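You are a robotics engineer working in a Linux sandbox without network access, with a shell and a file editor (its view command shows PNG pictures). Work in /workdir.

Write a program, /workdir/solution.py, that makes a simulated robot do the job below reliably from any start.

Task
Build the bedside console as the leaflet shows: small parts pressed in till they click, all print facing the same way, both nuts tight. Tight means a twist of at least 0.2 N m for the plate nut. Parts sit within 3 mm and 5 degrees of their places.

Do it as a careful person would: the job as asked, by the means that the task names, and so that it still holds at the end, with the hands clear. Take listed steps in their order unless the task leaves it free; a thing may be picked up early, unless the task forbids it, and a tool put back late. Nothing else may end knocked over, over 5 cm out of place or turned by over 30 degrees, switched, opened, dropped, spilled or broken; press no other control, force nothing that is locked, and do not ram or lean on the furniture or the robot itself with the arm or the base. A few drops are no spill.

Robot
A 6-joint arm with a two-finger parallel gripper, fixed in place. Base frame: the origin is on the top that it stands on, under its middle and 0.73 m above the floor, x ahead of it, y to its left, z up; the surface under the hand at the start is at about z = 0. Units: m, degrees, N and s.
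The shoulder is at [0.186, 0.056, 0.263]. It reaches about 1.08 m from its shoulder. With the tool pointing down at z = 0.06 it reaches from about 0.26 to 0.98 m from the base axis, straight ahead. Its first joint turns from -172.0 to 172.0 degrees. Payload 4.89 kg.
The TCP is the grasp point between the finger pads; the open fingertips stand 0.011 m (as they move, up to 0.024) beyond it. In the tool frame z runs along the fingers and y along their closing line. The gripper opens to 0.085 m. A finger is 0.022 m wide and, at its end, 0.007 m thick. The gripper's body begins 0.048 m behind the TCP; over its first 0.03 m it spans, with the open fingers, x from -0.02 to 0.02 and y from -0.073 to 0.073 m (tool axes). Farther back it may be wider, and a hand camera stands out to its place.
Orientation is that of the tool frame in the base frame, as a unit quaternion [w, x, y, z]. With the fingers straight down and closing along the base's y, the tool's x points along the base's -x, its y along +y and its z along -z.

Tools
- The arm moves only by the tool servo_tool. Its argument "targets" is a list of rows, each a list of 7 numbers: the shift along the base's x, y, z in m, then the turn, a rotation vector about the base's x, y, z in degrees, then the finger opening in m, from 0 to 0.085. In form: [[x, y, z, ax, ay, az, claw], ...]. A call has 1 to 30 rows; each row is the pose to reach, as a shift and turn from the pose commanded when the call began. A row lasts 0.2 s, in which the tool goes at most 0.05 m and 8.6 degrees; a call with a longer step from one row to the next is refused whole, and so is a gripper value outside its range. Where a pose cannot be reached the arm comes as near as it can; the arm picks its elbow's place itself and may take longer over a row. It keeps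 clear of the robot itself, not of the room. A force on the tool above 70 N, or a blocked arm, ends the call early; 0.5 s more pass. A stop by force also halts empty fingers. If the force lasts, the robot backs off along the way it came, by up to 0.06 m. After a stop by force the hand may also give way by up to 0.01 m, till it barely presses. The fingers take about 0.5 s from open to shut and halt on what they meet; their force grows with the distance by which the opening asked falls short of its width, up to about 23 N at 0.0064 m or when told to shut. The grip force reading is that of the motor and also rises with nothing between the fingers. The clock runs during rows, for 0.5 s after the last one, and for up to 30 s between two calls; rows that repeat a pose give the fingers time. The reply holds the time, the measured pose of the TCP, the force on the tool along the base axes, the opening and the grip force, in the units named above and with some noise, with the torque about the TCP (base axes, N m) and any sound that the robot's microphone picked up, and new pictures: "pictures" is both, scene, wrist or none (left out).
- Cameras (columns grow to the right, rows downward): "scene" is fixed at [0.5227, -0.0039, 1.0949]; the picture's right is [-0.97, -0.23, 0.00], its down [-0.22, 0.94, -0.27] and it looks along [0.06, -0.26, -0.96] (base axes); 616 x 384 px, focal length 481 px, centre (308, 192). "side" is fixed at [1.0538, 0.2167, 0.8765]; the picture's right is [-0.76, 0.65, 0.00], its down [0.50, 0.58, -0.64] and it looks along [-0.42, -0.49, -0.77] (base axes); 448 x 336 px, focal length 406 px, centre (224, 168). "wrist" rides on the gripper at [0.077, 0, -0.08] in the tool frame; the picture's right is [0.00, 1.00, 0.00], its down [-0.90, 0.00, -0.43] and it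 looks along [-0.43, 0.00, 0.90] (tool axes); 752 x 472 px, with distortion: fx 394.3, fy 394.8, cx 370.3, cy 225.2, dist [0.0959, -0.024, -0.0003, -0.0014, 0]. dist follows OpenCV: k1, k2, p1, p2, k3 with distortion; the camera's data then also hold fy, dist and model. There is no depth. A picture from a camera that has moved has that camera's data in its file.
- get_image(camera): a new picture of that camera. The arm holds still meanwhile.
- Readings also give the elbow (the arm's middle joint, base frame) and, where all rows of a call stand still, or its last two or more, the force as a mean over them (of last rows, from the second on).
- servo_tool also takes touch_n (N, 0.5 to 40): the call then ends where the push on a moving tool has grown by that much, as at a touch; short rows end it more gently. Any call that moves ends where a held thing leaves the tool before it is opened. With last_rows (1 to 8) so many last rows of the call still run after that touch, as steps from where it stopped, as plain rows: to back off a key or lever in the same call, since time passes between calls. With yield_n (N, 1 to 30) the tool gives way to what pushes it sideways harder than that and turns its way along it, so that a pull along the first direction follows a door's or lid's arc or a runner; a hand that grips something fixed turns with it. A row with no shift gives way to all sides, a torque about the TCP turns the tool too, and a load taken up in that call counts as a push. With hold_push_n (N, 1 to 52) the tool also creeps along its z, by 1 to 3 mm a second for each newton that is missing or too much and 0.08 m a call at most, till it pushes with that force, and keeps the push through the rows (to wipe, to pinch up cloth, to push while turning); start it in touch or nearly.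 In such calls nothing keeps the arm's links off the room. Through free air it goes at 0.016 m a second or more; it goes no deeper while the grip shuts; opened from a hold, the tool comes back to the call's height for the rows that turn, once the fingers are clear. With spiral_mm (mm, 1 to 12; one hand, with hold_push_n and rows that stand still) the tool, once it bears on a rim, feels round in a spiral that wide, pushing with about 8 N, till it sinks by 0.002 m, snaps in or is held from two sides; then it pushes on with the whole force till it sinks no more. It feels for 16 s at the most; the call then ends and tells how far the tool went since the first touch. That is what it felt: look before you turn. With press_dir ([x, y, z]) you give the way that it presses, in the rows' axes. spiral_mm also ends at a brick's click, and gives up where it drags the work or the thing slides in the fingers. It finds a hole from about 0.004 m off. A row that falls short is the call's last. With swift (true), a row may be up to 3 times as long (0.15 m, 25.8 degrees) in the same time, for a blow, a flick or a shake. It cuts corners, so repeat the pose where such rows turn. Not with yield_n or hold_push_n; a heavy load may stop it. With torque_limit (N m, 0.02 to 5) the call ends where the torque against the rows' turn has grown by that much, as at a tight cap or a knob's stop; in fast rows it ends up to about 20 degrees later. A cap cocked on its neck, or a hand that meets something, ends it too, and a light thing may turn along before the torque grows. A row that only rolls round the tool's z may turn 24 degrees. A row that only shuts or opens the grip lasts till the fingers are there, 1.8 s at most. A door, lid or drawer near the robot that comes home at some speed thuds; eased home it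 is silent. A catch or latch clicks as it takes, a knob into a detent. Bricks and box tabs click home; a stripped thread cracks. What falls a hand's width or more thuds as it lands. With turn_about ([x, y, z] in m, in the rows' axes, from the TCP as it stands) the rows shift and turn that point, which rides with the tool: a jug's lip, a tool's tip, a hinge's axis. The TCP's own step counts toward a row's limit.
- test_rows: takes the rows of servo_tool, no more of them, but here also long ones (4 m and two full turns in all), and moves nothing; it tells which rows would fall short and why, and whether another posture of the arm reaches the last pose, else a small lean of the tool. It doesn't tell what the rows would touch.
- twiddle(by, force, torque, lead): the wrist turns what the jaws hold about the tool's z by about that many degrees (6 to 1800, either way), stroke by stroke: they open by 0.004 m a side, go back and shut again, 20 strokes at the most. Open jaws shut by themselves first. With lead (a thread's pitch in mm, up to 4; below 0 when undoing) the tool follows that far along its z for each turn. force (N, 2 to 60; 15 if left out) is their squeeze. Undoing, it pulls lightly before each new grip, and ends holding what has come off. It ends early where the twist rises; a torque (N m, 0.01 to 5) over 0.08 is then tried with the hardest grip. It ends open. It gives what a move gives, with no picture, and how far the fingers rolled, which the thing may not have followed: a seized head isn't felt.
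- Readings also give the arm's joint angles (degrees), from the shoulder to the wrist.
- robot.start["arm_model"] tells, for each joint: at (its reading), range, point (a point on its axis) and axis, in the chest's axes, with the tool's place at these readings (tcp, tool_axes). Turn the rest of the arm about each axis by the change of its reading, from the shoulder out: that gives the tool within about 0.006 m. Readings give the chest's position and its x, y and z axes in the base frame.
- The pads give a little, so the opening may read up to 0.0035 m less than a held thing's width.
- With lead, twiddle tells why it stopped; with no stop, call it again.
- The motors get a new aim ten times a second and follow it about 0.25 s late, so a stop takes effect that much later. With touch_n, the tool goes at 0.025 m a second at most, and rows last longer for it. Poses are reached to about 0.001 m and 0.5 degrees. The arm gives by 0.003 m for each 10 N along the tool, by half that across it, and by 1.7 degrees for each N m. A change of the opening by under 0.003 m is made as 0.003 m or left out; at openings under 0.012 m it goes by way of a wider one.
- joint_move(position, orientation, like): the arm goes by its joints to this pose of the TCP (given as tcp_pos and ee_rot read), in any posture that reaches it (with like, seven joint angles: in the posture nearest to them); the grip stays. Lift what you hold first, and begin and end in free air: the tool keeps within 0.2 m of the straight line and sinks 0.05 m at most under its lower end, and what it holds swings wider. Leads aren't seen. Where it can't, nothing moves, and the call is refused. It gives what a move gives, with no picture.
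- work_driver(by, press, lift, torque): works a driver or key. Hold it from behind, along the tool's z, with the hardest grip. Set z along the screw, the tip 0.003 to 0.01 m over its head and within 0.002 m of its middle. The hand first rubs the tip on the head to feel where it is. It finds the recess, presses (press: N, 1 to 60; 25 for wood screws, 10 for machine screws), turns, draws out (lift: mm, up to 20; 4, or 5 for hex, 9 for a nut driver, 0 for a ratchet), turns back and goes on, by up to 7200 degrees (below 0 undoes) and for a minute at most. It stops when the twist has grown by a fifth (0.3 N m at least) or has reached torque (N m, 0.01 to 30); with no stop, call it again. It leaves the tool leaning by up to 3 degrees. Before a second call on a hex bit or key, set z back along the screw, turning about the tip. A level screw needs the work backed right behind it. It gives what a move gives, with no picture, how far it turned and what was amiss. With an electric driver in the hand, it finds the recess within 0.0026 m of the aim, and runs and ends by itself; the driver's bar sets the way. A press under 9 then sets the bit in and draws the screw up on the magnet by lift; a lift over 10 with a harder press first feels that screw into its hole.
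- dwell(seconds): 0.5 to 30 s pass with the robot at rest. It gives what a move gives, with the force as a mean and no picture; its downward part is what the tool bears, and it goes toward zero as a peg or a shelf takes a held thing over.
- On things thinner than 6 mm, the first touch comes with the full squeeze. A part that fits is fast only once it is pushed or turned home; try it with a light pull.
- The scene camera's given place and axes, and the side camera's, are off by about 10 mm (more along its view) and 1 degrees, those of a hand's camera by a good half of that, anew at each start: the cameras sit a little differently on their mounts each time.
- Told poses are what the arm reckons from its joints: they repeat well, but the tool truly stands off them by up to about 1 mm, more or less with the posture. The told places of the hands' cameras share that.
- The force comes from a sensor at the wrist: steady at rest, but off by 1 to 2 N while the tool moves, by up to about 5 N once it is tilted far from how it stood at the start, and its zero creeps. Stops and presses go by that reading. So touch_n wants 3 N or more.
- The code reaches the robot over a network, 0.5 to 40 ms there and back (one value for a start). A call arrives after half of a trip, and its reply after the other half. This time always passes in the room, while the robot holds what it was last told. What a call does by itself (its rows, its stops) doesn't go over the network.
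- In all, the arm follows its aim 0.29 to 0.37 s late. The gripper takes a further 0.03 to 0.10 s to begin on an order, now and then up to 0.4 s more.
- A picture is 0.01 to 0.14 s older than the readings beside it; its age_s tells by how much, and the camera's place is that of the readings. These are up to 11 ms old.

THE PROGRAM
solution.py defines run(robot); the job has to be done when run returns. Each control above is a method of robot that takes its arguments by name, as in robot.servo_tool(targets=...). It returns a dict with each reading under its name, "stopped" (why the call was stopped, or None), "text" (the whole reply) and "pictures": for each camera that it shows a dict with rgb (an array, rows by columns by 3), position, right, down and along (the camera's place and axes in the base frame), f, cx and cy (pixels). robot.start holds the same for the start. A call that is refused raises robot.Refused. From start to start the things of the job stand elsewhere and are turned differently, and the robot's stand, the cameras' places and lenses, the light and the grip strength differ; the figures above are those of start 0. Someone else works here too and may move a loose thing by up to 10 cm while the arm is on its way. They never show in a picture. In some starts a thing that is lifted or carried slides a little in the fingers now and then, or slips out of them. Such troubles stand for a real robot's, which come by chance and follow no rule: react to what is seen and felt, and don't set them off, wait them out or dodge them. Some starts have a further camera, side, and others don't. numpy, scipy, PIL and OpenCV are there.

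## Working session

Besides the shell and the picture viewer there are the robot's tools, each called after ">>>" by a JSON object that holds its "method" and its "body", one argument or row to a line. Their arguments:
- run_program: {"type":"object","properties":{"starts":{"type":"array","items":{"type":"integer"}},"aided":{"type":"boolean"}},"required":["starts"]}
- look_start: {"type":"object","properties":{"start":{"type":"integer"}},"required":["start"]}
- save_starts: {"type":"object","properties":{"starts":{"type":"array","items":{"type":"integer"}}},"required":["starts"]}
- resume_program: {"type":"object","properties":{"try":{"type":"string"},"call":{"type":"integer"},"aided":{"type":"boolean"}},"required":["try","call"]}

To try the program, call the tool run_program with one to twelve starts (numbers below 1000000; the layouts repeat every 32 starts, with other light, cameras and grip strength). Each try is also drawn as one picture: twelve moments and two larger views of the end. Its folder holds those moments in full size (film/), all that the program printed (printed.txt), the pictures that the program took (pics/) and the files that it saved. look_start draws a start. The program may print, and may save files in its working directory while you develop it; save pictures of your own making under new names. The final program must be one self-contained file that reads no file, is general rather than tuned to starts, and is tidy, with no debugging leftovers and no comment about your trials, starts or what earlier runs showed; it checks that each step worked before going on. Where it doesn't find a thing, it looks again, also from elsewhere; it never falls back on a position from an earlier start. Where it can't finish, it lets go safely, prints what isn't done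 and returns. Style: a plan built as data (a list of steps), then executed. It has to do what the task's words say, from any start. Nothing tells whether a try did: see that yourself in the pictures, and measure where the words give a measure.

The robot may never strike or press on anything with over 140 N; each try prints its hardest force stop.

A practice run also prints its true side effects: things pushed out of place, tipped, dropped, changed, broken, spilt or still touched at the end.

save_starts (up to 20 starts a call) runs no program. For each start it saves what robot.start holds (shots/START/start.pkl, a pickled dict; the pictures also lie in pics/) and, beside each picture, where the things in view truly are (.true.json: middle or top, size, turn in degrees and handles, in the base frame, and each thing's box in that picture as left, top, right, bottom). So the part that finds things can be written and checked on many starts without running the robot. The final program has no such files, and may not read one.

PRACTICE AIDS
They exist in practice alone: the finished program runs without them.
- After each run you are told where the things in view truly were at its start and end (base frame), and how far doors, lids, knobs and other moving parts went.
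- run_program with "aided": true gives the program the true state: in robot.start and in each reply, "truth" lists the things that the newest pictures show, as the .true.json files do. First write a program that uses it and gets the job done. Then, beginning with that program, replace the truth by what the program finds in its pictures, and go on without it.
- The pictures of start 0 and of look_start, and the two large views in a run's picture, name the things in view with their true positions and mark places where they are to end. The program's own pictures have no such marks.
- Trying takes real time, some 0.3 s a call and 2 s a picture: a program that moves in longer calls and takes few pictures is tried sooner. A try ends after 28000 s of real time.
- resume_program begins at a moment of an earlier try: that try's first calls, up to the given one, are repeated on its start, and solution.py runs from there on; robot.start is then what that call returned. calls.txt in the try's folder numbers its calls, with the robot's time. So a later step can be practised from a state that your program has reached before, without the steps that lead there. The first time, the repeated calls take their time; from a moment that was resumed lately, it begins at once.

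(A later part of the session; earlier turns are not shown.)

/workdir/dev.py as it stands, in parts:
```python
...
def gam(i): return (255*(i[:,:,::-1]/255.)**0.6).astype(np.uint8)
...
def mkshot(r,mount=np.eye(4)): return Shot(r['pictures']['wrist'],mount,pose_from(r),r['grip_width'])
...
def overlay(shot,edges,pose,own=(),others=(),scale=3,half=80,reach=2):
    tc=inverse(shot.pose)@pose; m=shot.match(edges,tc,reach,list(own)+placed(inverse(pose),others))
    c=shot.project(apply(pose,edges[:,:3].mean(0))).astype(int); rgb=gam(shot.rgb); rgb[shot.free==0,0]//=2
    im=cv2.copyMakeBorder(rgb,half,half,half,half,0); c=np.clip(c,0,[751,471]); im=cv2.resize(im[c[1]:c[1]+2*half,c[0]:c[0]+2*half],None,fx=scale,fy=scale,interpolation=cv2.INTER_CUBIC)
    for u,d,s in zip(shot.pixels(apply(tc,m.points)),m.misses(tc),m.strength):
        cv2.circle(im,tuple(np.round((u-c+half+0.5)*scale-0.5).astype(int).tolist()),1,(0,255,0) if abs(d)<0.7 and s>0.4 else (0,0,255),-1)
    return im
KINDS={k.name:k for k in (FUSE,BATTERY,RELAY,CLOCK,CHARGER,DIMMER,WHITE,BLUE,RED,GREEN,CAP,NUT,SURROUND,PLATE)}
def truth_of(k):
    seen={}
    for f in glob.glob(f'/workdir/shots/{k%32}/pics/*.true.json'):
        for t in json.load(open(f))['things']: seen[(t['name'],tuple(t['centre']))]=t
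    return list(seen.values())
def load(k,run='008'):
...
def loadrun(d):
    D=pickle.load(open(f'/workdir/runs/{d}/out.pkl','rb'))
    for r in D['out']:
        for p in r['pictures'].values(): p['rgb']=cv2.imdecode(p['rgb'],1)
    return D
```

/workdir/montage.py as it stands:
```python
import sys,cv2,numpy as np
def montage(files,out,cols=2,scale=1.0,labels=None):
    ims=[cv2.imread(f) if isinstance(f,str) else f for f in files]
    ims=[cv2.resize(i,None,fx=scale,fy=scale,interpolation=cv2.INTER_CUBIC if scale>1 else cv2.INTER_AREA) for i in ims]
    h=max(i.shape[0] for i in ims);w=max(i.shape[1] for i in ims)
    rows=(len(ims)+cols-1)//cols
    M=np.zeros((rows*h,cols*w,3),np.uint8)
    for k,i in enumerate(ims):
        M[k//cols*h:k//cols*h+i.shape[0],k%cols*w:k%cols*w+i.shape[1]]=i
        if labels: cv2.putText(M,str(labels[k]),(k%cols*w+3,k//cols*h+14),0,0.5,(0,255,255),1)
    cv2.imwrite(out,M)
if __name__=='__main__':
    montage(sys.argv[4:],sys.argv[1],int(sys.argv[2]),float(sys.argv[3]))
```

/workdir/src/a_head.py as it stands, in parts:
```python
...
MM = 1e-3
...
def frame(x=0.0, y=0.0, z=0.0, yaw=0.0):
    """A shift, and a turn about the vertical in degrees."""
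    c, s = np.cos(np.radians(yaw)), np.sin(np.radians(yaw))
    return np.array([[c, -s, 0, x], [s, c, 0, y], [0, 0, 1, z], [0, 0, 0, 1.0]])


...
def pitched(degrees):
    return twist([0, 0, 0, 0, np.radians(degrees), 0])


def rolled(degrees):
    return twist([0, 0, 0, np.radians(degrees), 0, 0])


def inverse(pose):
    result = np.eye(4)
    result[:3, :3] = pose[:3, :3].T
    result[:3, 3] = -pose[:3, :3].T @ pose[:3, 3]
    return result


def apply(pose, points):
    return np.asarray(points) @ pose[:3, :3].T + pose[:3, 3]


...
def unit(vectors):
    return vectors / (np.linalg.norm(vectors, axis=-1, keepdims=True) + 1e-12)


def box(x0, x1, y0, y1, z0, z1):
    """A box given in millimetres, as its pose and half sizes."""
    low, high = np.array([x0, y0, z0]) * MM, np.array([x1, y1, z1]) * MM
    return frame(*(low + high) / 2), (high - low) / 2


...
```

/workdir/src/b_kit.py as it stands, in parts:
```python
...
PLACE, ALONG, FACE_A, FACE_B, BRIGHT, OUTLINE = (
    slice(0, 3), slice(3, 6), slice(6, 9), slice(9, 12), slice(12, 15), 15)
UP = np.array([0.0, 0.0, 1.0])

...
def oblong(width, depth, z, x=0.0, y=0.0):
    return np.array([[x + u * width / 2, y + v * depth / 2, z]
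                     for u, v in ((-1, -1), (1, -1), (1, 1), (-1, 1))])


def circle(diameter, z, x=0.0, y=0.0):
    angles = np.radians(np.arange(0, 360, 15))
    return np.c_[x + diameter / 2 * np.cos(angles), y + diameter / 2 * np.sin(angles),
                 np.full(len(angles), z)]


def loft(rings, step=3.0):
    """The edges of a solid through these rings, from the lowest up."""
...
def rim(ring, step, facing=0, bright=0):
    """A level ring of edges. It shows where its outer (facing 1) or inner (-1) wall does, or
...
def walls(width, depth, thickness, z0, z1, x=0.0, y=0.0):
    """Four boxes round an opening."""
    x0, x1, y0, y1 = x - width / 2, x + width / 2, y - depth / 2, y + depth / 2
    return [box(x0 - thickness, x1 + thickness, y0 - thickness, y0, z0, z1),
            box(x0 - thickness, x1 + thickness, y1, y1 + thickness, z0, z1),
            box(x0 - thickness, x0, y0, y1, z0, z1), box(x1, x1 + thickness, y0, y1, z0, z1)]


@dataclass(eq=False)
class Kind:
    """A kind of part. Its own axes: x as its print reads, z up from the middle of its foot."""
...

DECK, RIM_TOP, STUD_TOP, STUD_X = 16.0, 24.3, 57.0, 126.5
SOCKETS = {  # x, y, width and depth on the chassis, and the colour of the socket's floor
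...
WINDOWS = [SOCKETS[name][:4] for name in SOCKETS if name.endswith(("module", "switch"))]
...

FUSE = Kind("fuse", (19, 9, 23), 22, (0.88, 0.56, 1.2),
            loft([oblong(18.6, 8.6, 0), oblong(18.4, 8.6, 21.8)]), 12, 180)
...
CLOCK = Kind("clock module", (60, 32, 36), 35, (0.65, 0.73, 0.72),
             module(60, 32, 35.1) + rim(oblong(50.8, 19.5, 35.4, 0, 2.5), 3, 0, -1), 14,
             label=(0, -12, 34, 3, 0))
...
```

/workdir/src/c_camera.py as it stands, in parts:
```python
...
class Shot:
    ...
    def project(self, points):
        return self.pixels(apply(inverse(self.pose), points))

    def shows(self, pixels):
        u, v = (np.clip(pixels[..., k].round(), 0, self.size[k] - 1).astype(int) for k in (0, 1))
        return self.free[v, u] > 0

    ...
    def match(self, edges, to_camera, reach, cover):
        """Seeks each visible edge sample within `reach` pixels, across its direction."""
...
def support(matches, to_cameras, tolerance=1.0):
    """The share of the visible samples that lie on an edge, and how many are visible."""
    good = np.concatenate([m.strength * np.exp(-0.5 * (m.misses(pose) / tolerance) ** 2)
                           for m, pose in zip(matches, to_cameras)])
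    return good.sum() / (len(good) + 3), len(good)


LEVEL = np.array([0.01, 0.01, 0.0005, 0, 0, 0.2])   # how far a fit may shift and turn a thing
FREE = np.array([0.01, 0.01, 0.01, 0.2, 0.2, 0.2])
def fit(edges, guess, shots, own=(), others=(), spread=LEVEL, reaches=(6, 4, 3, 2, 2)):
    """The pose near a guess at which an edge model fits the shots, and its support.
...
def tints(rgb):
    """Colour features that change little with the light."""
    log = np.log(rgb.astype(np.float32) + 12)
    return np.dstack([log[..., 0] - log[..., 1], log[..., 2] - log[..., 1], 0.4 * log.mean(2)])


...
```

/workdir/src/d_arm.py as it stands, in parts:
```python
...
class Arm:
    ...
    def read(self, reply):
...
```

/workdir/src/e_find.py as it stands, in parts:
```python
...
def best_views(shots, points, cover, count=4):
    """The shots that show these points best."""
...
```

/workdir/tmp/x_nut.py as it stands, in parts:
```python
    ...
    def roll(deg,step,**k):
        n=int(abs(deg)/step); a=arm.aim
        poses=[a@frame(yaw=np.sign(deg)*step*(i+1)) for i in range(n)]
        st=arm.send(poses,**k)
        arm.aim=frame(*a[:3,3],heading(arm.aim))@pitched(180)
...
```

```bash
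cd /workdir && grep -v "touch_n" runs/014_start1/printed.txt | cut -c1-170 | head -70
```

```text
dimmer module rest0 101 4 [([0.478, -0.196, 0.022], -61.0, 0)] [ 0.477 -0.197  0.016]
moved True 19
dimmer module rest1 129 4 [([0.476, -0.213, 0.018], -62.0, 90)] [ 0.479 -0.211  0.017]
moved True 24
dimmer module rest5 158 4 [([0.48, -0.21, 0.022], 118.0, 180)] [ 0.479 -0.211  0.027]
red switch rest0 173 4 [([0.601, -0.19, 0.019], -65.0, 0)] [ 0.601 -0.191  0.016]
moved True 19
red switch rest3 202 4 [([0.6, -0.177, 0.018], 175.0, 90)] [ 0.599 -0.181  0.017]
moved True 15
red switch rest5 229 4 [([0.6, -0.209, 0.016], 175.0, 171)] [ 0.599 -0.211  0.02 ]
dimmer cap rest0 244 4 [([0.433, 0.058, 0.009], 97.0, 0)] [ 0.435 -0.04   0.007]
TROUBLE dimmer cap the fingers did not close on it as they should
plate nut rest0 269 4 [([0.127, -0.3, 0.01], -114.0, 0), ([0.226, -0.525, 0.01], -69.0, 0)] [ 0.225 -0.525  0.006]
moved True 24
plate nut rest1 296 4 [([0.127, -0.3, 0.01], -114.0, 0), ([0.243, -0.451, 0.013], 94.0, 90)] [ 0.24  -0.451  0.012]
moved False 0
relay rest0 311 4 [([0.562, -0.477, 0.012], -148.0, 0), ([0.478, -0.437, 0.012], -83.0, 0)] [ 0.477 -0.438  0.01 ]
moved True 20
relay rest1 340 4 [([0.562, -0.477, 0.012], -148.0, 0), ([0.478, -0.451, 0.01], 9.0, 90)] [ 0.48  -0.451  0.008]
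moved True 18
relay rest5 367 4 [([0.562, -0.477, 0.012], -148.0, 0), ([0.479, -0.451, 0.012], 9.0, 180)] [ 0.48  -0.451  0.011]
moved False 0
fuse rest0 381 4 [([0.99, -0.378, 0.012], 69.0, 0)] [ 0.99  -0.378  0.01 ]
moved False 0
moved False 0
block battery rest0 394 4 [([0.99, -0.305, 0.009], -75.0, 0)] [ 0.989 -0.306  0.007]
TROUBLE block battery there is no way to carry it
moved True 20
clock module rest3 434 4 [([0.81, -0.15, 0.016], 174.0, 90)] [ 0.809 -0.151  0.015]
moved True 20
clock module rest5 468 4 [([0.81, -0.15, 0.018], 174.0, 180)] [ 0.809 -0.151  0.017]
moved False 0
moved True 37
charging module rest5 510 4 [([0.631, -0.451, 0.018], 104.0, 180)] [ 0.63  -0.451  0.017]
moved True 27
white switch rest2 542 4 [([0.749, -0.029, 0.011], 108.0, 90)] [ 0.749 -0.031  0.01 ]
```

```bash
cd /workdir && cat > tmp/t19.py <<'EOF'
exec(open('/workdir/dev.py').read())
D=loadrun(sys.argv[1]); ims=[]; half=62
for r in D['out']:
    if 'pose' not in r or not any(a in r['tag'] for a in sys.argv[2:]): continue
    K=KINDS[r['tag'][:-6]]; s=mkshot(r,D['mount']); t=min([t for t in r['truth'] if t['name']==K.name],key=lambda t:np.linalg.norm(r['pose'][:3,3]-t['centre']))
    c=s.project(np.array(t['centre'])).astype(int); h=half if K is not CLOCK else 90
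    im=cv2.copyMakeBorder(gam(s.rgb),h,h,h,h,0); c=np.clip(c,0,[751,471]); im=cv2.resize(im[c[1]:c[1]+2*h,c[0]:c[0]+2*h],(190,190),interpolation=cv2.INTER_CUBIC); ims.append(im)
montage(ims,'tmp/m1.png',8)
EOF
python3 tmp/t19.py 014_start1 rest
```

```text
(no output)
```

View /workdir/tmp/m1.png

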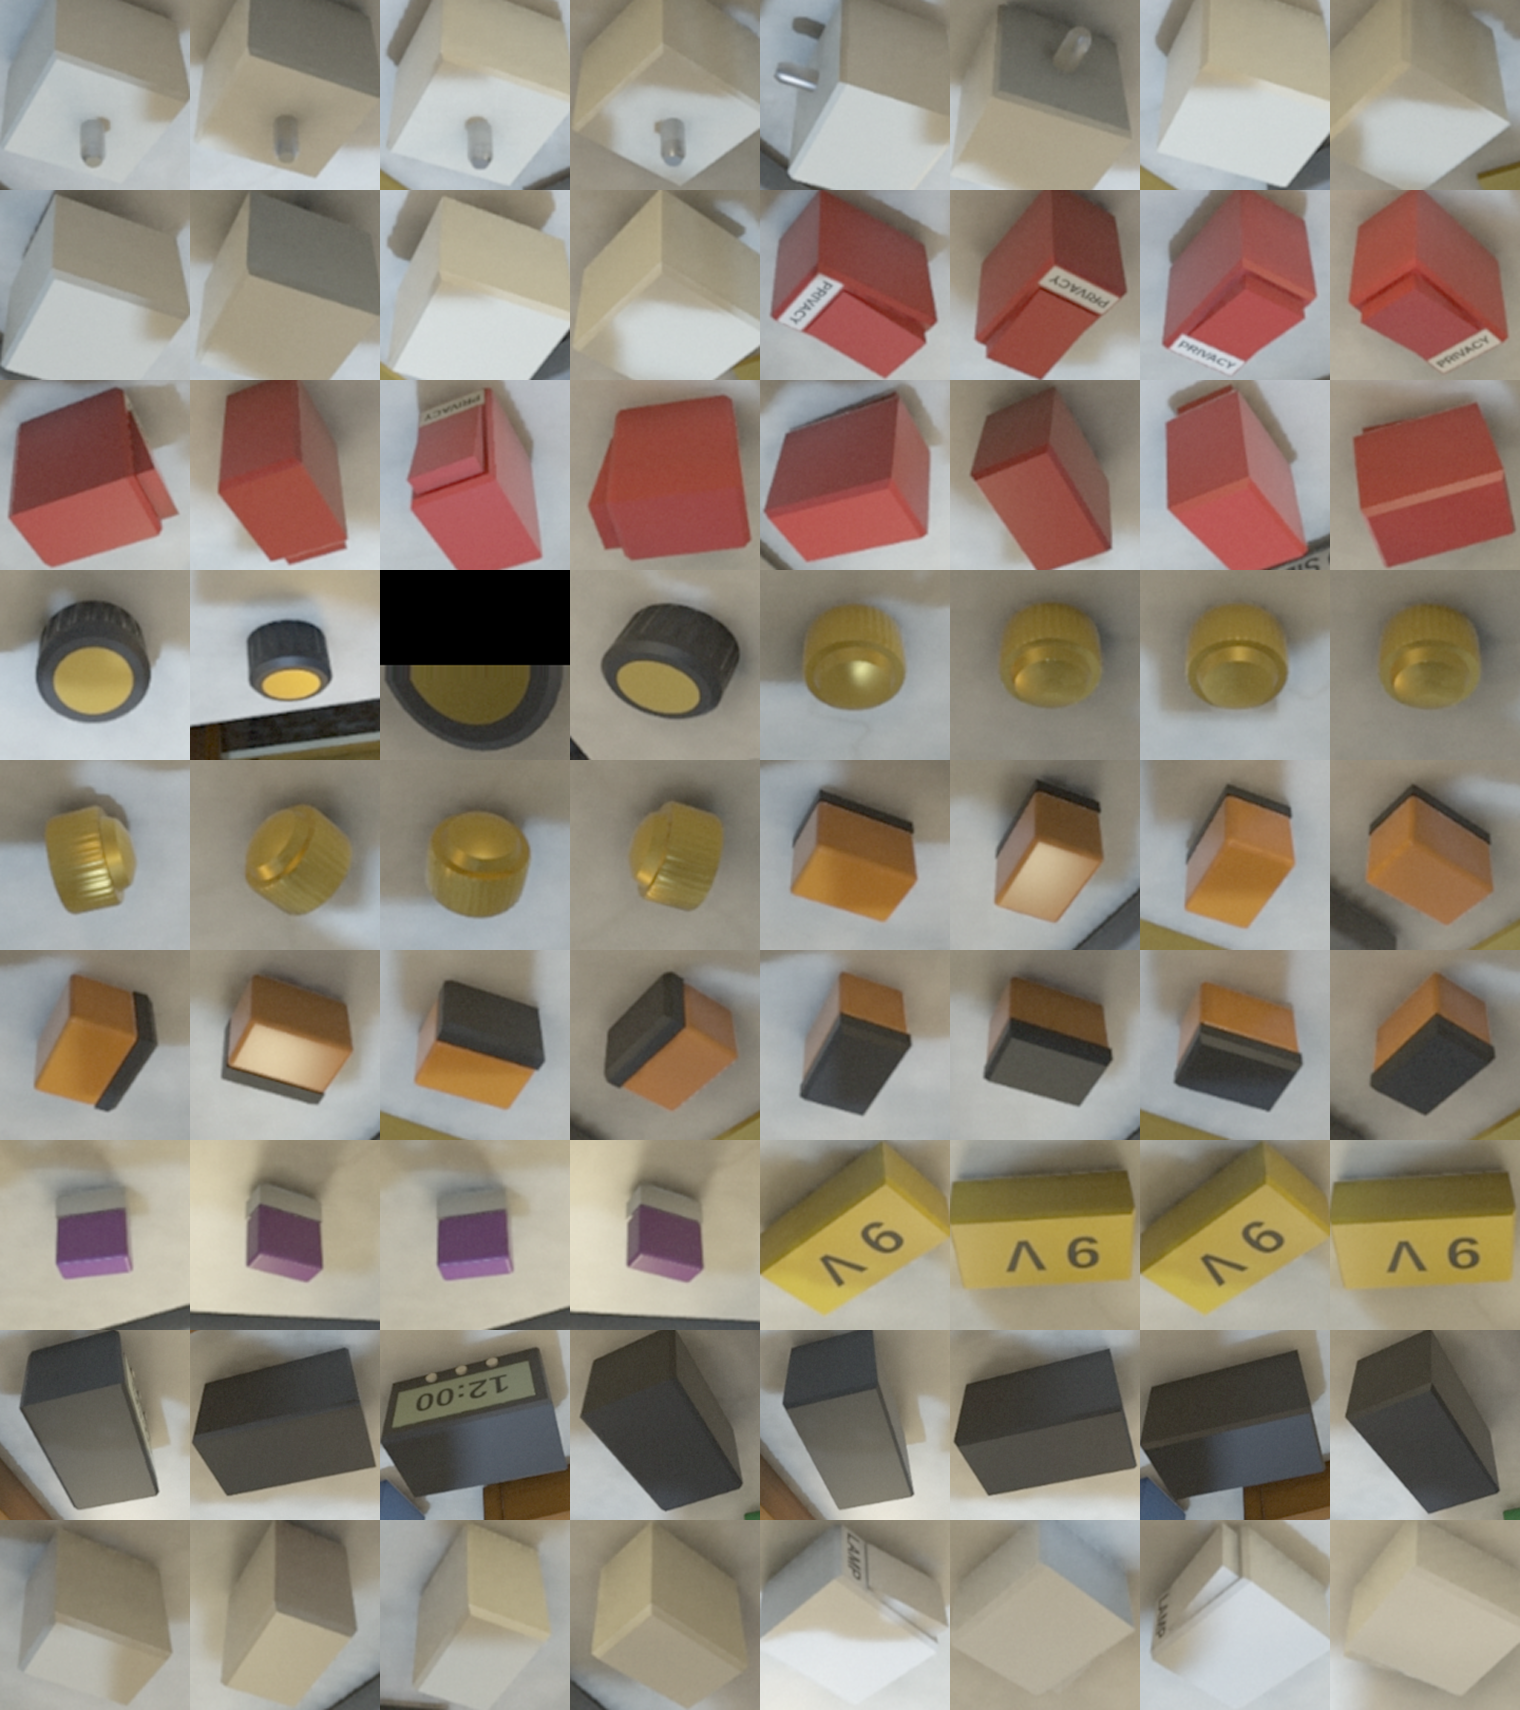

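```bash
cd /workdir && cat > tmp/t20.py <<'EOF'
exec(open('/workdir/dev.py').read())
from collections import defaultdict
D=loadrun('014_start1'); S=defaultdict(list)
for r in D['out']:
    if 'pose' in r: S[r['tag']].append(r)
def sets(name):
    out=[]
    for tag,rs in S.items():
        if not any(tag.startswith(n) for n in name): continue
        K=KINDS[tag[:-6]]; p=rs[0]['pose'].copy(); t=min([t for t in rs[0]['truth'] if t['name']==K.name],key=lambda t:np.linalg.norm(p[:3,3]-t['centre']))
        if t['tilt']==171: continue
        p[:3,3]+=np.array(t['centre'])+[-0.0007,-0.0008,-0.0013]-apply(p,[0,0,K.size[2]*MM/2])
        if t['tilt']==0: p[2,3]=D['chassis'][2,3]
        out.append([p,[mkshot(r,D['mount']) for r in rs],t['tilt']==0])
    return out
def block(w,d,z0,z1,inset,rise,low=True):
    return loft(([oblong(w-2*inset,d-2*inset,z0),oblong(w,d,z0+rise)] if low else [oblong(w,d,z0)])+[oblong(w,d,z1-rise),oblong(w-2*inset,d-2*inset,z1)])
def drum(*prof): return loft([circle(d,z) for d,z in prof])
M={
'switch':(('red','white'),lambda w,d,t,i,r,rw,rd,ry,h0,h1,lw,ld,ly: block(w,d,0,t,i,r)+loft([oblong(rw,rd,t,0,ry),oblong(rw,rd,t,0,ry)+np.outer([h0,h0,h1,h1],UP)])[:]+rim(oblong(lw,ld,t+.2,0,ly),3),[22,36,32.3,.85,2,17.3,25.6,3,.7,5.2,20,7,-13.5],[box(-11,11,-18,18,0,32)]),
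'dimmer':(('dimmer module',),lambda w,t,i,r,sd,st,sb: block(w,w,0,t,i,r)+drum((sd,t),(sd,st-sb),(sd-2*sb,st)),[36,32.3,.85,2,5,44,1],[box(-18,18,-18,18,0,32)]),
'relay':(('relay',),lambda w,d,b,i,r,w2,d2,t,i2,r2: loft([oblong(w-2*i,d-2*i,0),oblong(w,d,r),oblong(w,d,b)])+loft([oblong(w2,d2,b),oblong(w2,d2,t-r2),oblong(w2-2*i2,d2-2*i2,t)]),[19,28,5,.8,1.5,18.4,27.2,23.6,.6,1],[box(-9,9,-13,13,0,23)]),
'fuse':(('fuse',),lambda w,d,b,w2,d2,t,i2,r2: loft([oblong(w,d,0),oblong(w,d,b)])+loft([oblong(w2,d2,b),oblong(w2,d2,t-r2),oblong(w2-2*i2,d2-2*i2,t)]),[18,8,8,19,9,22.5,.6,1],[box(-9,9,-4,4,0,22)]),
'battery':(('block',),lambda w,d,t,i,r: block(w,d,0,t,i,r),[46,26,17.3,.8,1.2],[]),
'clock':(('clock',),lambda w,d,t,i,r: block(w,d,0,t,i,r)+rim(oblong(50.8,19.5,35.4,0,2.5),3,0,-1),[60,32,35.1,.85,2],[]),
'nut':(('plate nut',),lambda d0,r0,d1,z1,d2,z2,d3,z3,d4,z4: drum((d0,0),(d1,r0),(d1,z1),(d2,z2))+drum((d3,z2),(d3,z3),(d4,z4)),[25,1,26.8,12.5,25,14,21,16,18,17.5],[box(-9,9,-9,9,0,14)]),
'cap':(('dimmer cap',),lambda d1,z1,d2,z2,d3,z3: drum((d1,0),(d1,z1),(d2,z2))+rim(circle(d3,z3),3,0,-1),[30,14,26,16.5,20.3,17],[]),
}
ims=[]
for name in sys.argv[1:]:
    names,f,x,own=M[name]; x=np.array(x,float); SS=sets(names)
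    def score(x,refit=False):
        E=np.array(f(*x)); tot=[]
        for s in SS:
            if refit: s[0],_=fit(E,s[0],s[1],own,(),LEVEL if s[2] else FREE*[1,1,.05,.2,.2,1],(6,4,3,2,2))
            tc=[inverse(sh.pose)@s[0] for sh in s[1]]; tot.append(support([sh.match(E,t,2,own) for sh,t in zip(s[1],tc)],tc,0.8)[0])
        return np.mean(tot)
    print(name,len(SS),round(score(x,True),3))
    for step in (1,0.6,0.4,0.25,0.25):
        best=score(x,True)
        for k in range(len(x)):
            for sg in (1,-1):
                while True:
                    y=x.copy(); y[k]+=sg*step; v=score(y)
                    if v>best+0.001 and (y[k]>0.2 or x[k]<0): x,best=y,v
                    else: break
    print('  ',x.round(1).tolist(),round(best,3))
    for s in SS[:2]:
        for sh in s[1][:2]: ims.append(overlay(sh,np.array(f(*x)),s[0],own,half=75,scale=2.1))
montage(ims,'tmp/m1.png',5)
EOF
time python3 tmp/t20.py switch dimmer relay fuse battery nut cap clock
```

```text
switch 3 0.577
   [21.8, 36.0, 32.3, 0.8, 1.4, 16.8, 25.0, 3.0, 0.7, 5.2, 19.4, 7.0, -12.9] 0.656
dimmer 3 0.581
   [36.0, 32.6, 1.1, 1.4, 5.8, 43.4, 1.0] 0.693
relay 3 0.635
   [18.6, 27.6, 5.6, 0.8, 1.5, 18.4, 27.4, 23.6, 1.0, 1.0] 0.712
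fuse 1 0.561
   [18.8, 10.1, 8.0, 18.8, 9.0, 22.5, 0.8, 0.4] 0.655
battery 1 0.647
   [46.0, 25.6, 17.3, 0.8, 1.8] 0.74
nut 2 0.528
   [25.6, 0.4, 26.0, 14.1, 25.8, 14.0, 21.0, 14.0, 18.2, 17.5] 0.698
cap 1 0.237
   [30.4, 14.0, 26.6, 16.5, 20.9, 16.4] 0.271
clock 2 0.605
   [59.6, 32.0, 35.1, 0.8, 1.4] 0.709
real	0m11.122s
user	0m11.400s
sys	0m0.220s
```

View /workdir/tmp/m1.png

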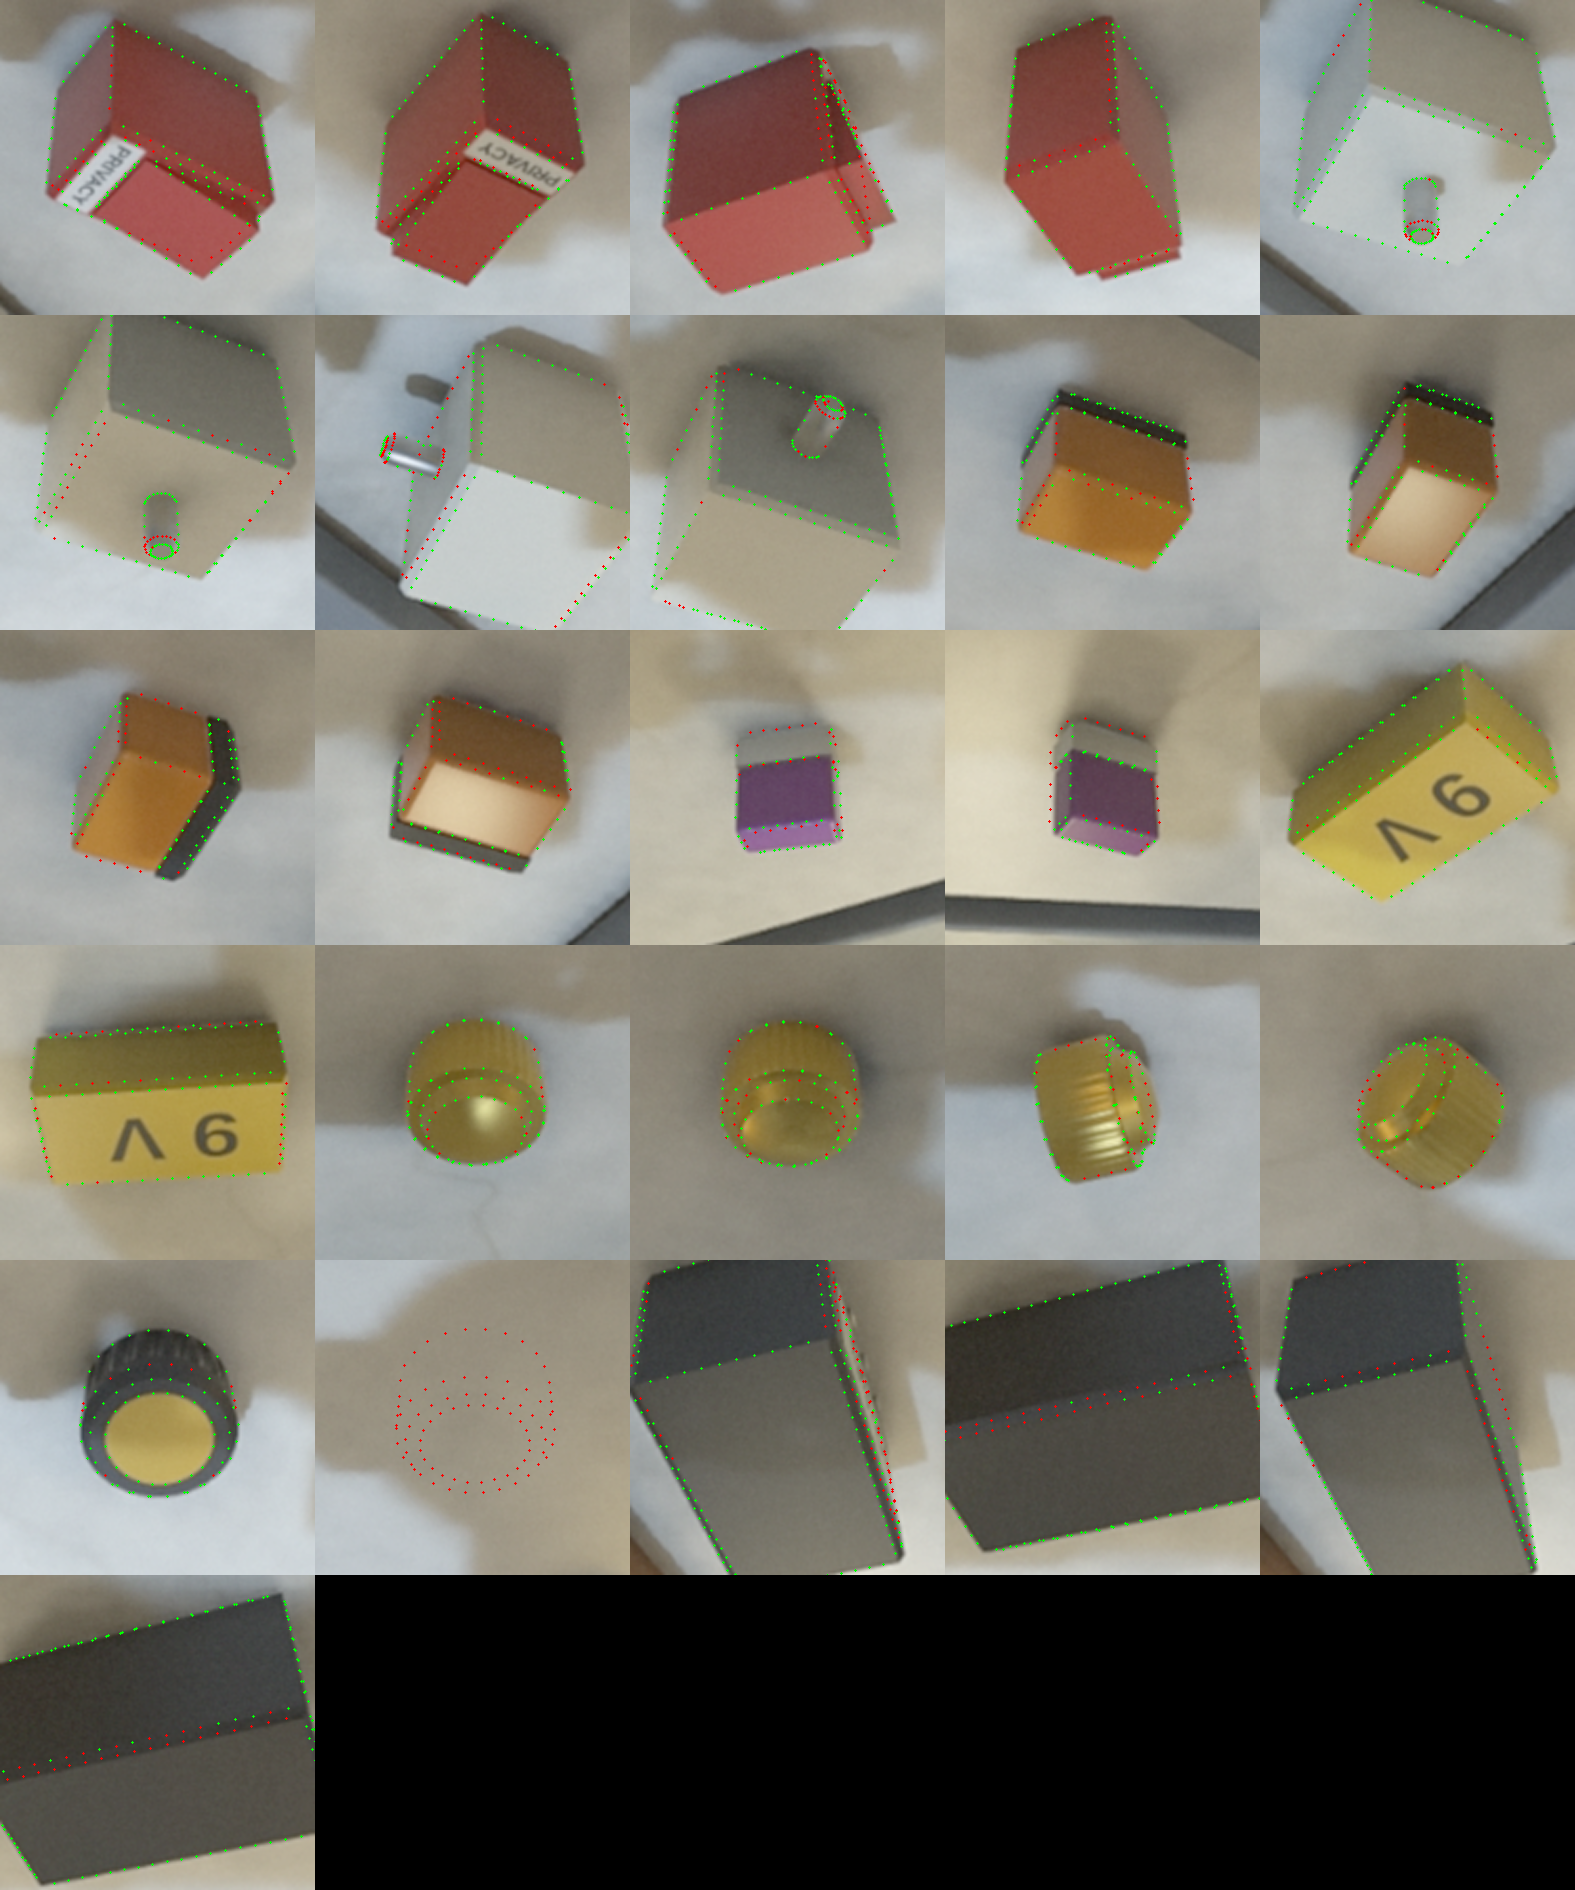

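```bash
cd /workdir && cp -r src tmp/src_v1 && python3 - <<'EOF'
s=open('src/b_kit.py').read()
a=s.index('@dataclass(eq=False)\nclass Kind'); b=s.index('DECK, RIM_TOP')
s=s[:a]+'''def spots(ring, normal, colour):
    """Colour samples on a level face, as rows of place, normal and colour."""
    middle = ring.mean(0)
    places = (ring + np.roll(ring, 1, 0)) / 2 if len(ring) == 4 else ring[1::6]
    return [np.r_[(0.6 * place + 0.4 * middle) * MM, normal, colour]
            for place in (middle, *places, *ring[::len(ring) // 4])]


def solid(colour, *rings):
    """A piece of a part: its edges, its colour samples and its bounds."""
    low, high = max(zip(rings, rings[1:]), key=lambda pair: (pair[1] - pair[0])[:, 2].max())
    skin = spots(rings[0], -UP, colour) + spots(rings[-1], UP, colour)
    for k in range(0, len(low), 1 if len(low) == 4 else 2):
        normal = unit(np.cross(low[k] - low[k - 1], high[k] - low[k]))
        for u, v in itertools.product((0.25, 0.75) if len(low) == 4 else (0.5,), (0.3, 0.7)):
            line_ = (1 - v) * low + v * high
            skin.append(np.r_[(u * line_[k] + (1 - u) * line_[k - 1]) * MM, normal, colour])
    return loft(rings), skin, np.vstack(rings)


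def mark(colour, ring, bright=0):
    """A flat piece on top of a part."""
    return rim(ring, 3, 0, bright), spots(ring, UP, colour), ring


def housing(colour, width, depth, top):
    """A block that is bevelled at both ends."""
    return solid(colour, oblong(width - 1.7, depth - 1.7, 0), oblong(width, depth, 1.5),
                 oblong(width, depth, top - 1.5), oblong(width - 1.7, depth - 1.7, top))


def rails(colour, edges, *rings):
    """The only piece of a large part: these edges, and colour samples along rings on its top."""
    samples = [row for ring in rings for row in rim(ring, 15)]
    return edges, [np.r_[row[PLACE], UP, colour] for row in samples], rings[0]


@dataclass(eq=False)
class Kind:
    """A kind of part. Its own axes: x as its print reads, z up from the middle of its foot.
    Its colours are given with the room's as (1, 1, 1)."""
    name: str
    size: tuple             # width, depth and height in mm
    top: float              # height of its top face in mm
    grip: float             # height of the fingertips in mm
    pieces: list            # later ones cover the earlier
    symmetry: int = 360     # turns by this many degrees change nothing; 0 for a round part
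    label: tuple = None     # x, y, width and depth of some print, and the axis across its strokes
    boxes: list = None

    def __post_init__(self):
        width, depth, height = self.size
        self.large = width > 100
        self.edges = np.vstack([edges for edges, _, _ in self.pieces])
        self.skin = np.zeros((0, 9))
        for _, skin, bounds in self.pieces:
            places = self.skin[:, PLACE] / MM
            covered = ((places > bounds.min(0) - 1) & (places < bounds.max(0) + 1)).all(1)
            self.skin = np.vstack([self.skin[~covered], skin])
        self.boxes = self.boxes or [box(-width / 2, width / 2, -depth / 2, depth / 2, 0, height)]
        places = self.skin[:, PLACE] - 2 * MM * self.skin[:, NORMAL]
        buried = (self.skin[:, 5] < -0.9) & (places[:, 2] > 3 * MM)
        self.skin = self.skin[~buried]
        self.centre = np.array([0, 0, self.top / 2 * MM])
        self.hull = np.array([apply(pose, half * corner) for pose, half in self.boxes
                              for corner in itertools.product((-1, 0, 1), repeat=3)])

    def rests(self):
        """The part lying flat over the origin: upright, on each of its sides, and upside down."""
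        for turn in (np.eye(4), pitched(90), pitched(-90), rolled(90), rolled(-90), rolled(180)):
            x, y, _ = apply(turn, self.centre)
            yield frame(-x, -y, -apply(turn, self.hull)[:, 2].min()) @ turn


def switch(name, colour):
    rocker = oblong(17, 26, 32.3, 0, 3.6)
    return Kind(name, (22, 36, 38), 33, 12,
                [housing(colour, 22, 36, 32.3), mark(PALE, oblong(19.4, 7, 32.5, 0, -13)),
                 solid(colour, rocker, rocker + np.outer([0.7, 0.7, 5.4, 5.4], UP))],
                label=(0, -13.5, 13, 3.5, 0),
                boxes=[box(-11, 11, -18, 18, 0, 32.3), box(-8.5, 8.5, 0, 17, 32.3, 37.7)])


PALE, DARK, BRASS = (1.0, 1.0, 1.05), (0.17, 0.18, 0.19), (0.7, 0.58, 0.22)
'''+s[b:]
a=s.index('FUSE = Kind')
s=s[:a]+'''FUSE = Kind("fuse", (19, 9, 23), 22.5, 10,
            [solid((0.6, 0.6, 0.6), oblong(18.4, 8.6, 0), oblong(18.4, 8.6, 8)),
             solid((0.55, 0.25, 0.7), oblong(18.8, 9, 8), oblong(18.8, 9, 21.5), oblong(17.4, 7.6, 22.6))],
            180)
BATTERY = Kind("block battery", (46, 26, 18), 17.3, 10, [housing((1.0, 0.85, 0.25), 46, 25.8, 17.3)],
               label=(-7.5, 0, 6, 12, 1))
RELAY = Kind("relay", (19, 28, 24), 23.5, 10,
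             [solid(DARK, oblong(17.2, 26.2, 0), oblong(18.8, 27.8, 1.5), oblong(18.8, 27.8, 5.4)),
              solid((0.9, 0.45, 0.12), oblong(17.6, 26.6, 5.4), oblong(17.4, 26.4, 23.3))], 180)
CLOCK = Kind("clock module", (60, 32, 36), 35, 12,
             [housing((0.22, 0.24, 0.27), 60, 32, 35.1),
              mark((0.65, 0.73, 0.65), oblong(50.8, 19.5, 35.4, 0, 2.5), -1)], label=(0, -12, 34, 3, 0))
CHARGER = Kind("charging module", (22, 32, 36), 35, 12,
               [housing(PALE, 22, 32, 35.2), mark(DARK, oblong(13, 5.5, 35.3, 0, 9), 1),
                mark(DARK, oblong(13, 5.5, 35.3), 1)], label=(0, 9, 8, 9, 1))
DIMMER = Kind("dimmer module", (36, 36, 44), 32.5, 12,
              [housing(PALE, 36, 36, 32.5),
               solid((0.6, 0.6, 0.6), circle(5.8, 32.5, step=45), circle(5.6, 43.2, step=45))],
              90, boxes=[box(-18, 18, -18, 18, 0, 32.5), box(-3, 3, -3, 3, 32.5, 44)])
WHITE = switch("white switch", PALE)
BLUE = switch("blue switch", (0.25, 0.45, 1.0))
RED = switch("red switch", (0.9, 0.25, 0.25))
GREEN = switch("green switch", (0.25, 0.7, 0.4))
CAP = Kind("dimmer cap", (30, 30, 17), 16.5, 4,
           [solid(DARK, circle(30, 0), circle(30, 14), circle(26.5, 16.5)),
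            mark((1.05, 0.9, 0.45), circle(20.6, 16.8), -1)], 0)
NUT = Kind("plate nut", (27, 27, 20), 15, 3,
           [solid(BRASS, circle(26, 0), circle(26, 14)), solid(BRASS, circle(21, 14), circle(18.2, 17.5))], 0)
SURROUND = Kind("teak surround", (300, 136, 26), 25, 14,
                [rails((0.77, 0.5, 0.25), loft([oblong(300.3, 136.2, 0), oblong(300.3, 136.2, 25.3)], 10)
                       + rim(oblong(281.4, 117, 25.3), 10) + rim(oblong(281.4, 117, 0), 10, -1),
                       oblong(290.5, 126.5, 25.3))],
                180, boxes=walls(281, 117, 9.5, 0, 26))
PLATE = Kind("face plate", (300, 136, 24), 3, 8,
             [rails((0.95, 0.9, 0.5), rim(oblong(300, 136, 3), 10)
                    + [row for x, y, w, d in WINDOWS for z, facing in ((3, 1), (0, -1))
                       for row in rim(oblong(w + 2.4, d + 2.4, z, x, y), 5, facing)],
                    oblong(280, 120, 3))],
             boxes=[box(-150, 150, -68, 68, 0, 3), box(-44, 44, -2, 6, 3, 24)])
'''
s=s.replace('''def circle(diameter, z, x=0.0, y=0.0):
    angles = np.radians(np.arange(0, 360, 15))
    return np.c_[x + diameter / 2 * np.cos(angles), y + diameter / 2 * np.sin(angles),
                 np.full(len(angles), z)]''','''def circle(diameter, z, step=15):
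    angles = np.radians(np.arange(0, 360, step))
    return np.c_[diameter / 2 * np.cos(angles), diameter / 2 * np.sin(angles), np.full(len(angles), z)]''')
s=s.replace("UP = np.array([0.0, 0.0, 1.0])","NORMAL, COLOUR = slice(3, 6), slice(6, 9)   # the same for a colour sample, after its place\nUP = np.array([0.0, 0.0, 1.0])")
s=s.replace("ring[1::6]","ring[len(ring) // 8::len(ring) // 4]")
s=s.replace('''        places = self.skin[:, PLACE] - 2 * MM * self.skin[:, NORMAL]
        buried = (self.skin[:, 5] < -0.9) & (places[:, 2] > 3 * MM)
        self.skin = self.skin[~buried]
''','''        self.skin = self.skin[(self.skin[:, NORMAL] @ UP > -0.9) | (self.skin[:, PLACE] @ UP < MM)]
''')
s=s.replace("line_ =","level =").replace("line_[","level[")
open('src/b_kit.py','w').write(s)
EOF
cat > tmp/t21.py <<'EOF'
exec(open('/workdir/dev.py').read())
from collections import defaultdict
import os
# true upright poses with their best views -> cache ; colour statistics per piece colour
def cases():
    for d in ('011_start1','011_start3','011_start4','009_start0'):
        D=loadrun(d); rs=D['out'][:22]; yield d,D['chassis'],[mkshot(r,D['mount']) for r in rs],truth_of(int(d.split('start')[1]))
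    for k in (2,6,8,11,15):
        c,m,shots=load(k); yield k,c,shots,truth_of(k)
if __name__=='__main__':
    C=defaultdict(list); SUP=defaultdict(list)
    for d,ch,shots,T in cases():
        white=np.median([np.median(s.rgb[s.free>0],axis=0) for s in shots],axis=0)
        for t in T:
            K=KINDS.get(t['name'])
            if not K: continue
            g=frame(*t['centre'][:2],ch[2,3],t['yaw']); views=best_views(shots,apply(g,K.hull),[])
            if not views: continue
            p,sup=fit(K.edges,g,views,K.boxes); SUP[K.name].append(sup)
            if sup<0.45: continue
            for s in views:
                P=apply(p,K.skin[:,PLACE]); N=K.skin[:,NORMAL]@p[:3,:3].T; px=s.project(P); ok=s.shows(px)&((unit(s.eye-P)*N).sum(1)>0.3)
                u,v=px[ok].round().astype(int).T
                for row,c in zip(K.skin[ok],s.rgb[v,u]): C[K.name,tuple(row[COLOUR]),row[5]>0.5].append(tints(np.array([[c]]))[0,0]-tints(np.array([[white*row[COLOUR]]]))[0,0])
    for k in sorted(C):
        a=np.array(C[k]); print('%-16s'%k[0],np.array(k[1]),'top ' if k[2] else 'side',len(a),np.median(a,0).round(2),((np.percentile(a,84,axis=0)-np.percentile(a,16,axis=0))/2).round(2))
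    for k in SUP: print(k,np.percentile(SUP[k],[0,15,50]).round(2),len(KINDS[k].edges),len(KINDS[k].skin))
EOF
python3 tmp/t21.py
```

```text
block battery    [1.   0.85 0.25] side 118 [-0.03  0.29 -0.05] [0.06 0.21 0.09]
block battery    [1.   0.85 0.25] top  287 [-0.01  0.01  0.11] [0.05 0.22 0.05]
blue switch      [0.25 0.45 1.  ] side 312 [ 0.14 -0.12 -0.01] [0.19 0.19 0.09]
blue switch      [0.25 0.45 1.  ] top  261 [-0.02  0.01  0.15] [0.11 0.09 0.07]
blue switch      [1.   1.   1.05] top  258 [-0.07  0.11  0.11] [0.05 0.08 0.1 ]
charging module  [0.17 0.18 0.19] top  615 [-0.05  0.08  0.14] [0.06 0.07 0.08]
charging module  [1.   1.   1.05] side 164 [ 0.02 -0.09 -0.08] [0.05 0.09 0.06]
charging module  [1.   1.   1.05] top  100 [-0.04  0.01  0.09] [0.03 0.03 0.04]
clock module     [0.22 0.24 0.27] side 172 [ 0.03 -0.03 -0.01] [0.04 0.05 0.06]
clock module     [0.22 0.24 0.27] top  108 [ 0.   -0.05  0.09] [0.06 0.1  0.13]
clock module     [0.65 0.73 0.65] top  320 [-0.04  0.03  0.07] [0.03 0.05 0.05]
dimmer cap       [0.17 0.18 0.19] side 154 [-0.04  0.09  0.05] [0.07 0.07 0.09]
dimmer cap       [1.05 0.9  0.45] top  225 [ 0.01 -0.07  0.07] [0.06 0.19 0.11]
dimmer module    [0.6 0.6 0.6] side 72 [-0.08  0.1   0.15] [0.05 0.05 0.07]
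dimmer module    [0.6 0.6 0.6] top  288 [-0.05  0.06  0.23] [0.05 0.11 0.1 ]
dimmer module    [1.   1.   1.05] side 142 [-0.06  0.02 -0.03] [0.08 0.11 0.08]
dimmer module    [1.   1.   1.05] top  252 [-0.08  0.06  0.16] [0.06 0.09 0.08]
face plate       [0.95 0.9  0.5 ] top  1433 [ 0.02 -0.04  0.01] [0.07 0.13 0.16]
fuse             [0.55 0.25 0.7 ] side 159 [-0.35 -0.3   0.03] [0.1  0.17 0.07]
fuse             [0.55 0.25 0.7 ] top  297 [-0.15 -0.1   0.18] [0.11 0.17 0.06]
fuse             [0.6 0.6 0.6] side 152 [-0.03  0.09  0.1 ] [0.06 0.08 0.06]
green switch     [0.25 0.7  0.4 ] side 306 [ 0.18  0.17 -0.06] [0.26 0.13 0.1 ]
green switch     [0.25 0.7  0.4 ] top  302 [0.09 0.05 0.14] [0.25 0.07 0.06]
green switch     [1.   1.   1.05] top  285 [-0.07  0.03  0.11] [0.06 0.08 0.08]
plate nut        [0.7  0.58 0.22] side 827 [-0.03  0.1   0.05] [0.06 0.17 0.08]
plate nut        [0.7  0.58 0.22] top  421 [-0.05  0.13  0.08] [0.07 0.13 0.15]
red switch       [0.9  0.25 0.25] side 247 [-0.38  0.09 -0.  ] [0.28 0.1  0.12]
red switch       [0.9  0.25 0.25] top  273 [-0.13  0.    0.15] [0.1  0.09 0.05]
red switch       [1.   1.   1.05] top  266 [-0.04  0.1   0.14] [0.05 0.05 0.09]
relay            [0.17 0.18 0.19] side 291 [ 0.08 -0.04  0.01] [0.12 0.1  0.09]
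relay            [0.9  0.45 0.12] side 300 [-0.2   0.52  0.09] [0.06 0.13 0.06]
relay            [0.9  0.45 0.12] top  646 [-0.15  0.02  0.15] [0.05 0.07 0.04]
teak surround    [0.77 0.5  0.25] top  1568 [-0.    0.01 -0.  ] [0.05 0.12 0.06]
white switch     [1.   1.   1.05] side 275 [-0.07  0.06 -0.03] [0.09 0.13 0.1 ]
white switch     [1.   1.   1.05] top  521 [-0.06  0.07  0.08] [0.06 0.1  0.1 ]
teak surround [0.77 0.8  0.86] 336 54
face plate [0.86 0.9  0.91] 430 52
block battery [0.73 0.74 0.82] 196 34
relay [0.76 0.82 0.84] 162 50
fuse [0.76 0.77 0.79] 106 50
clock module [0.76 0.8  0.83] 320 37
charging module [0.64 0.75 0.81] 192 46
dimmer module [0.67 0.72 0.76] 260 50
white switch [0.65 0.66 0.75] 250 59
blue switch [0.77 0.81 0.84] 250 59
red switch [0.76 0.79 0.81] 250 59
green switch [0.76 0.8  0.84] 250 59
dimmer cap [0.55 0.81 0.86] 192 42
plate nut [0.   0.46 0.65] 216 66
```

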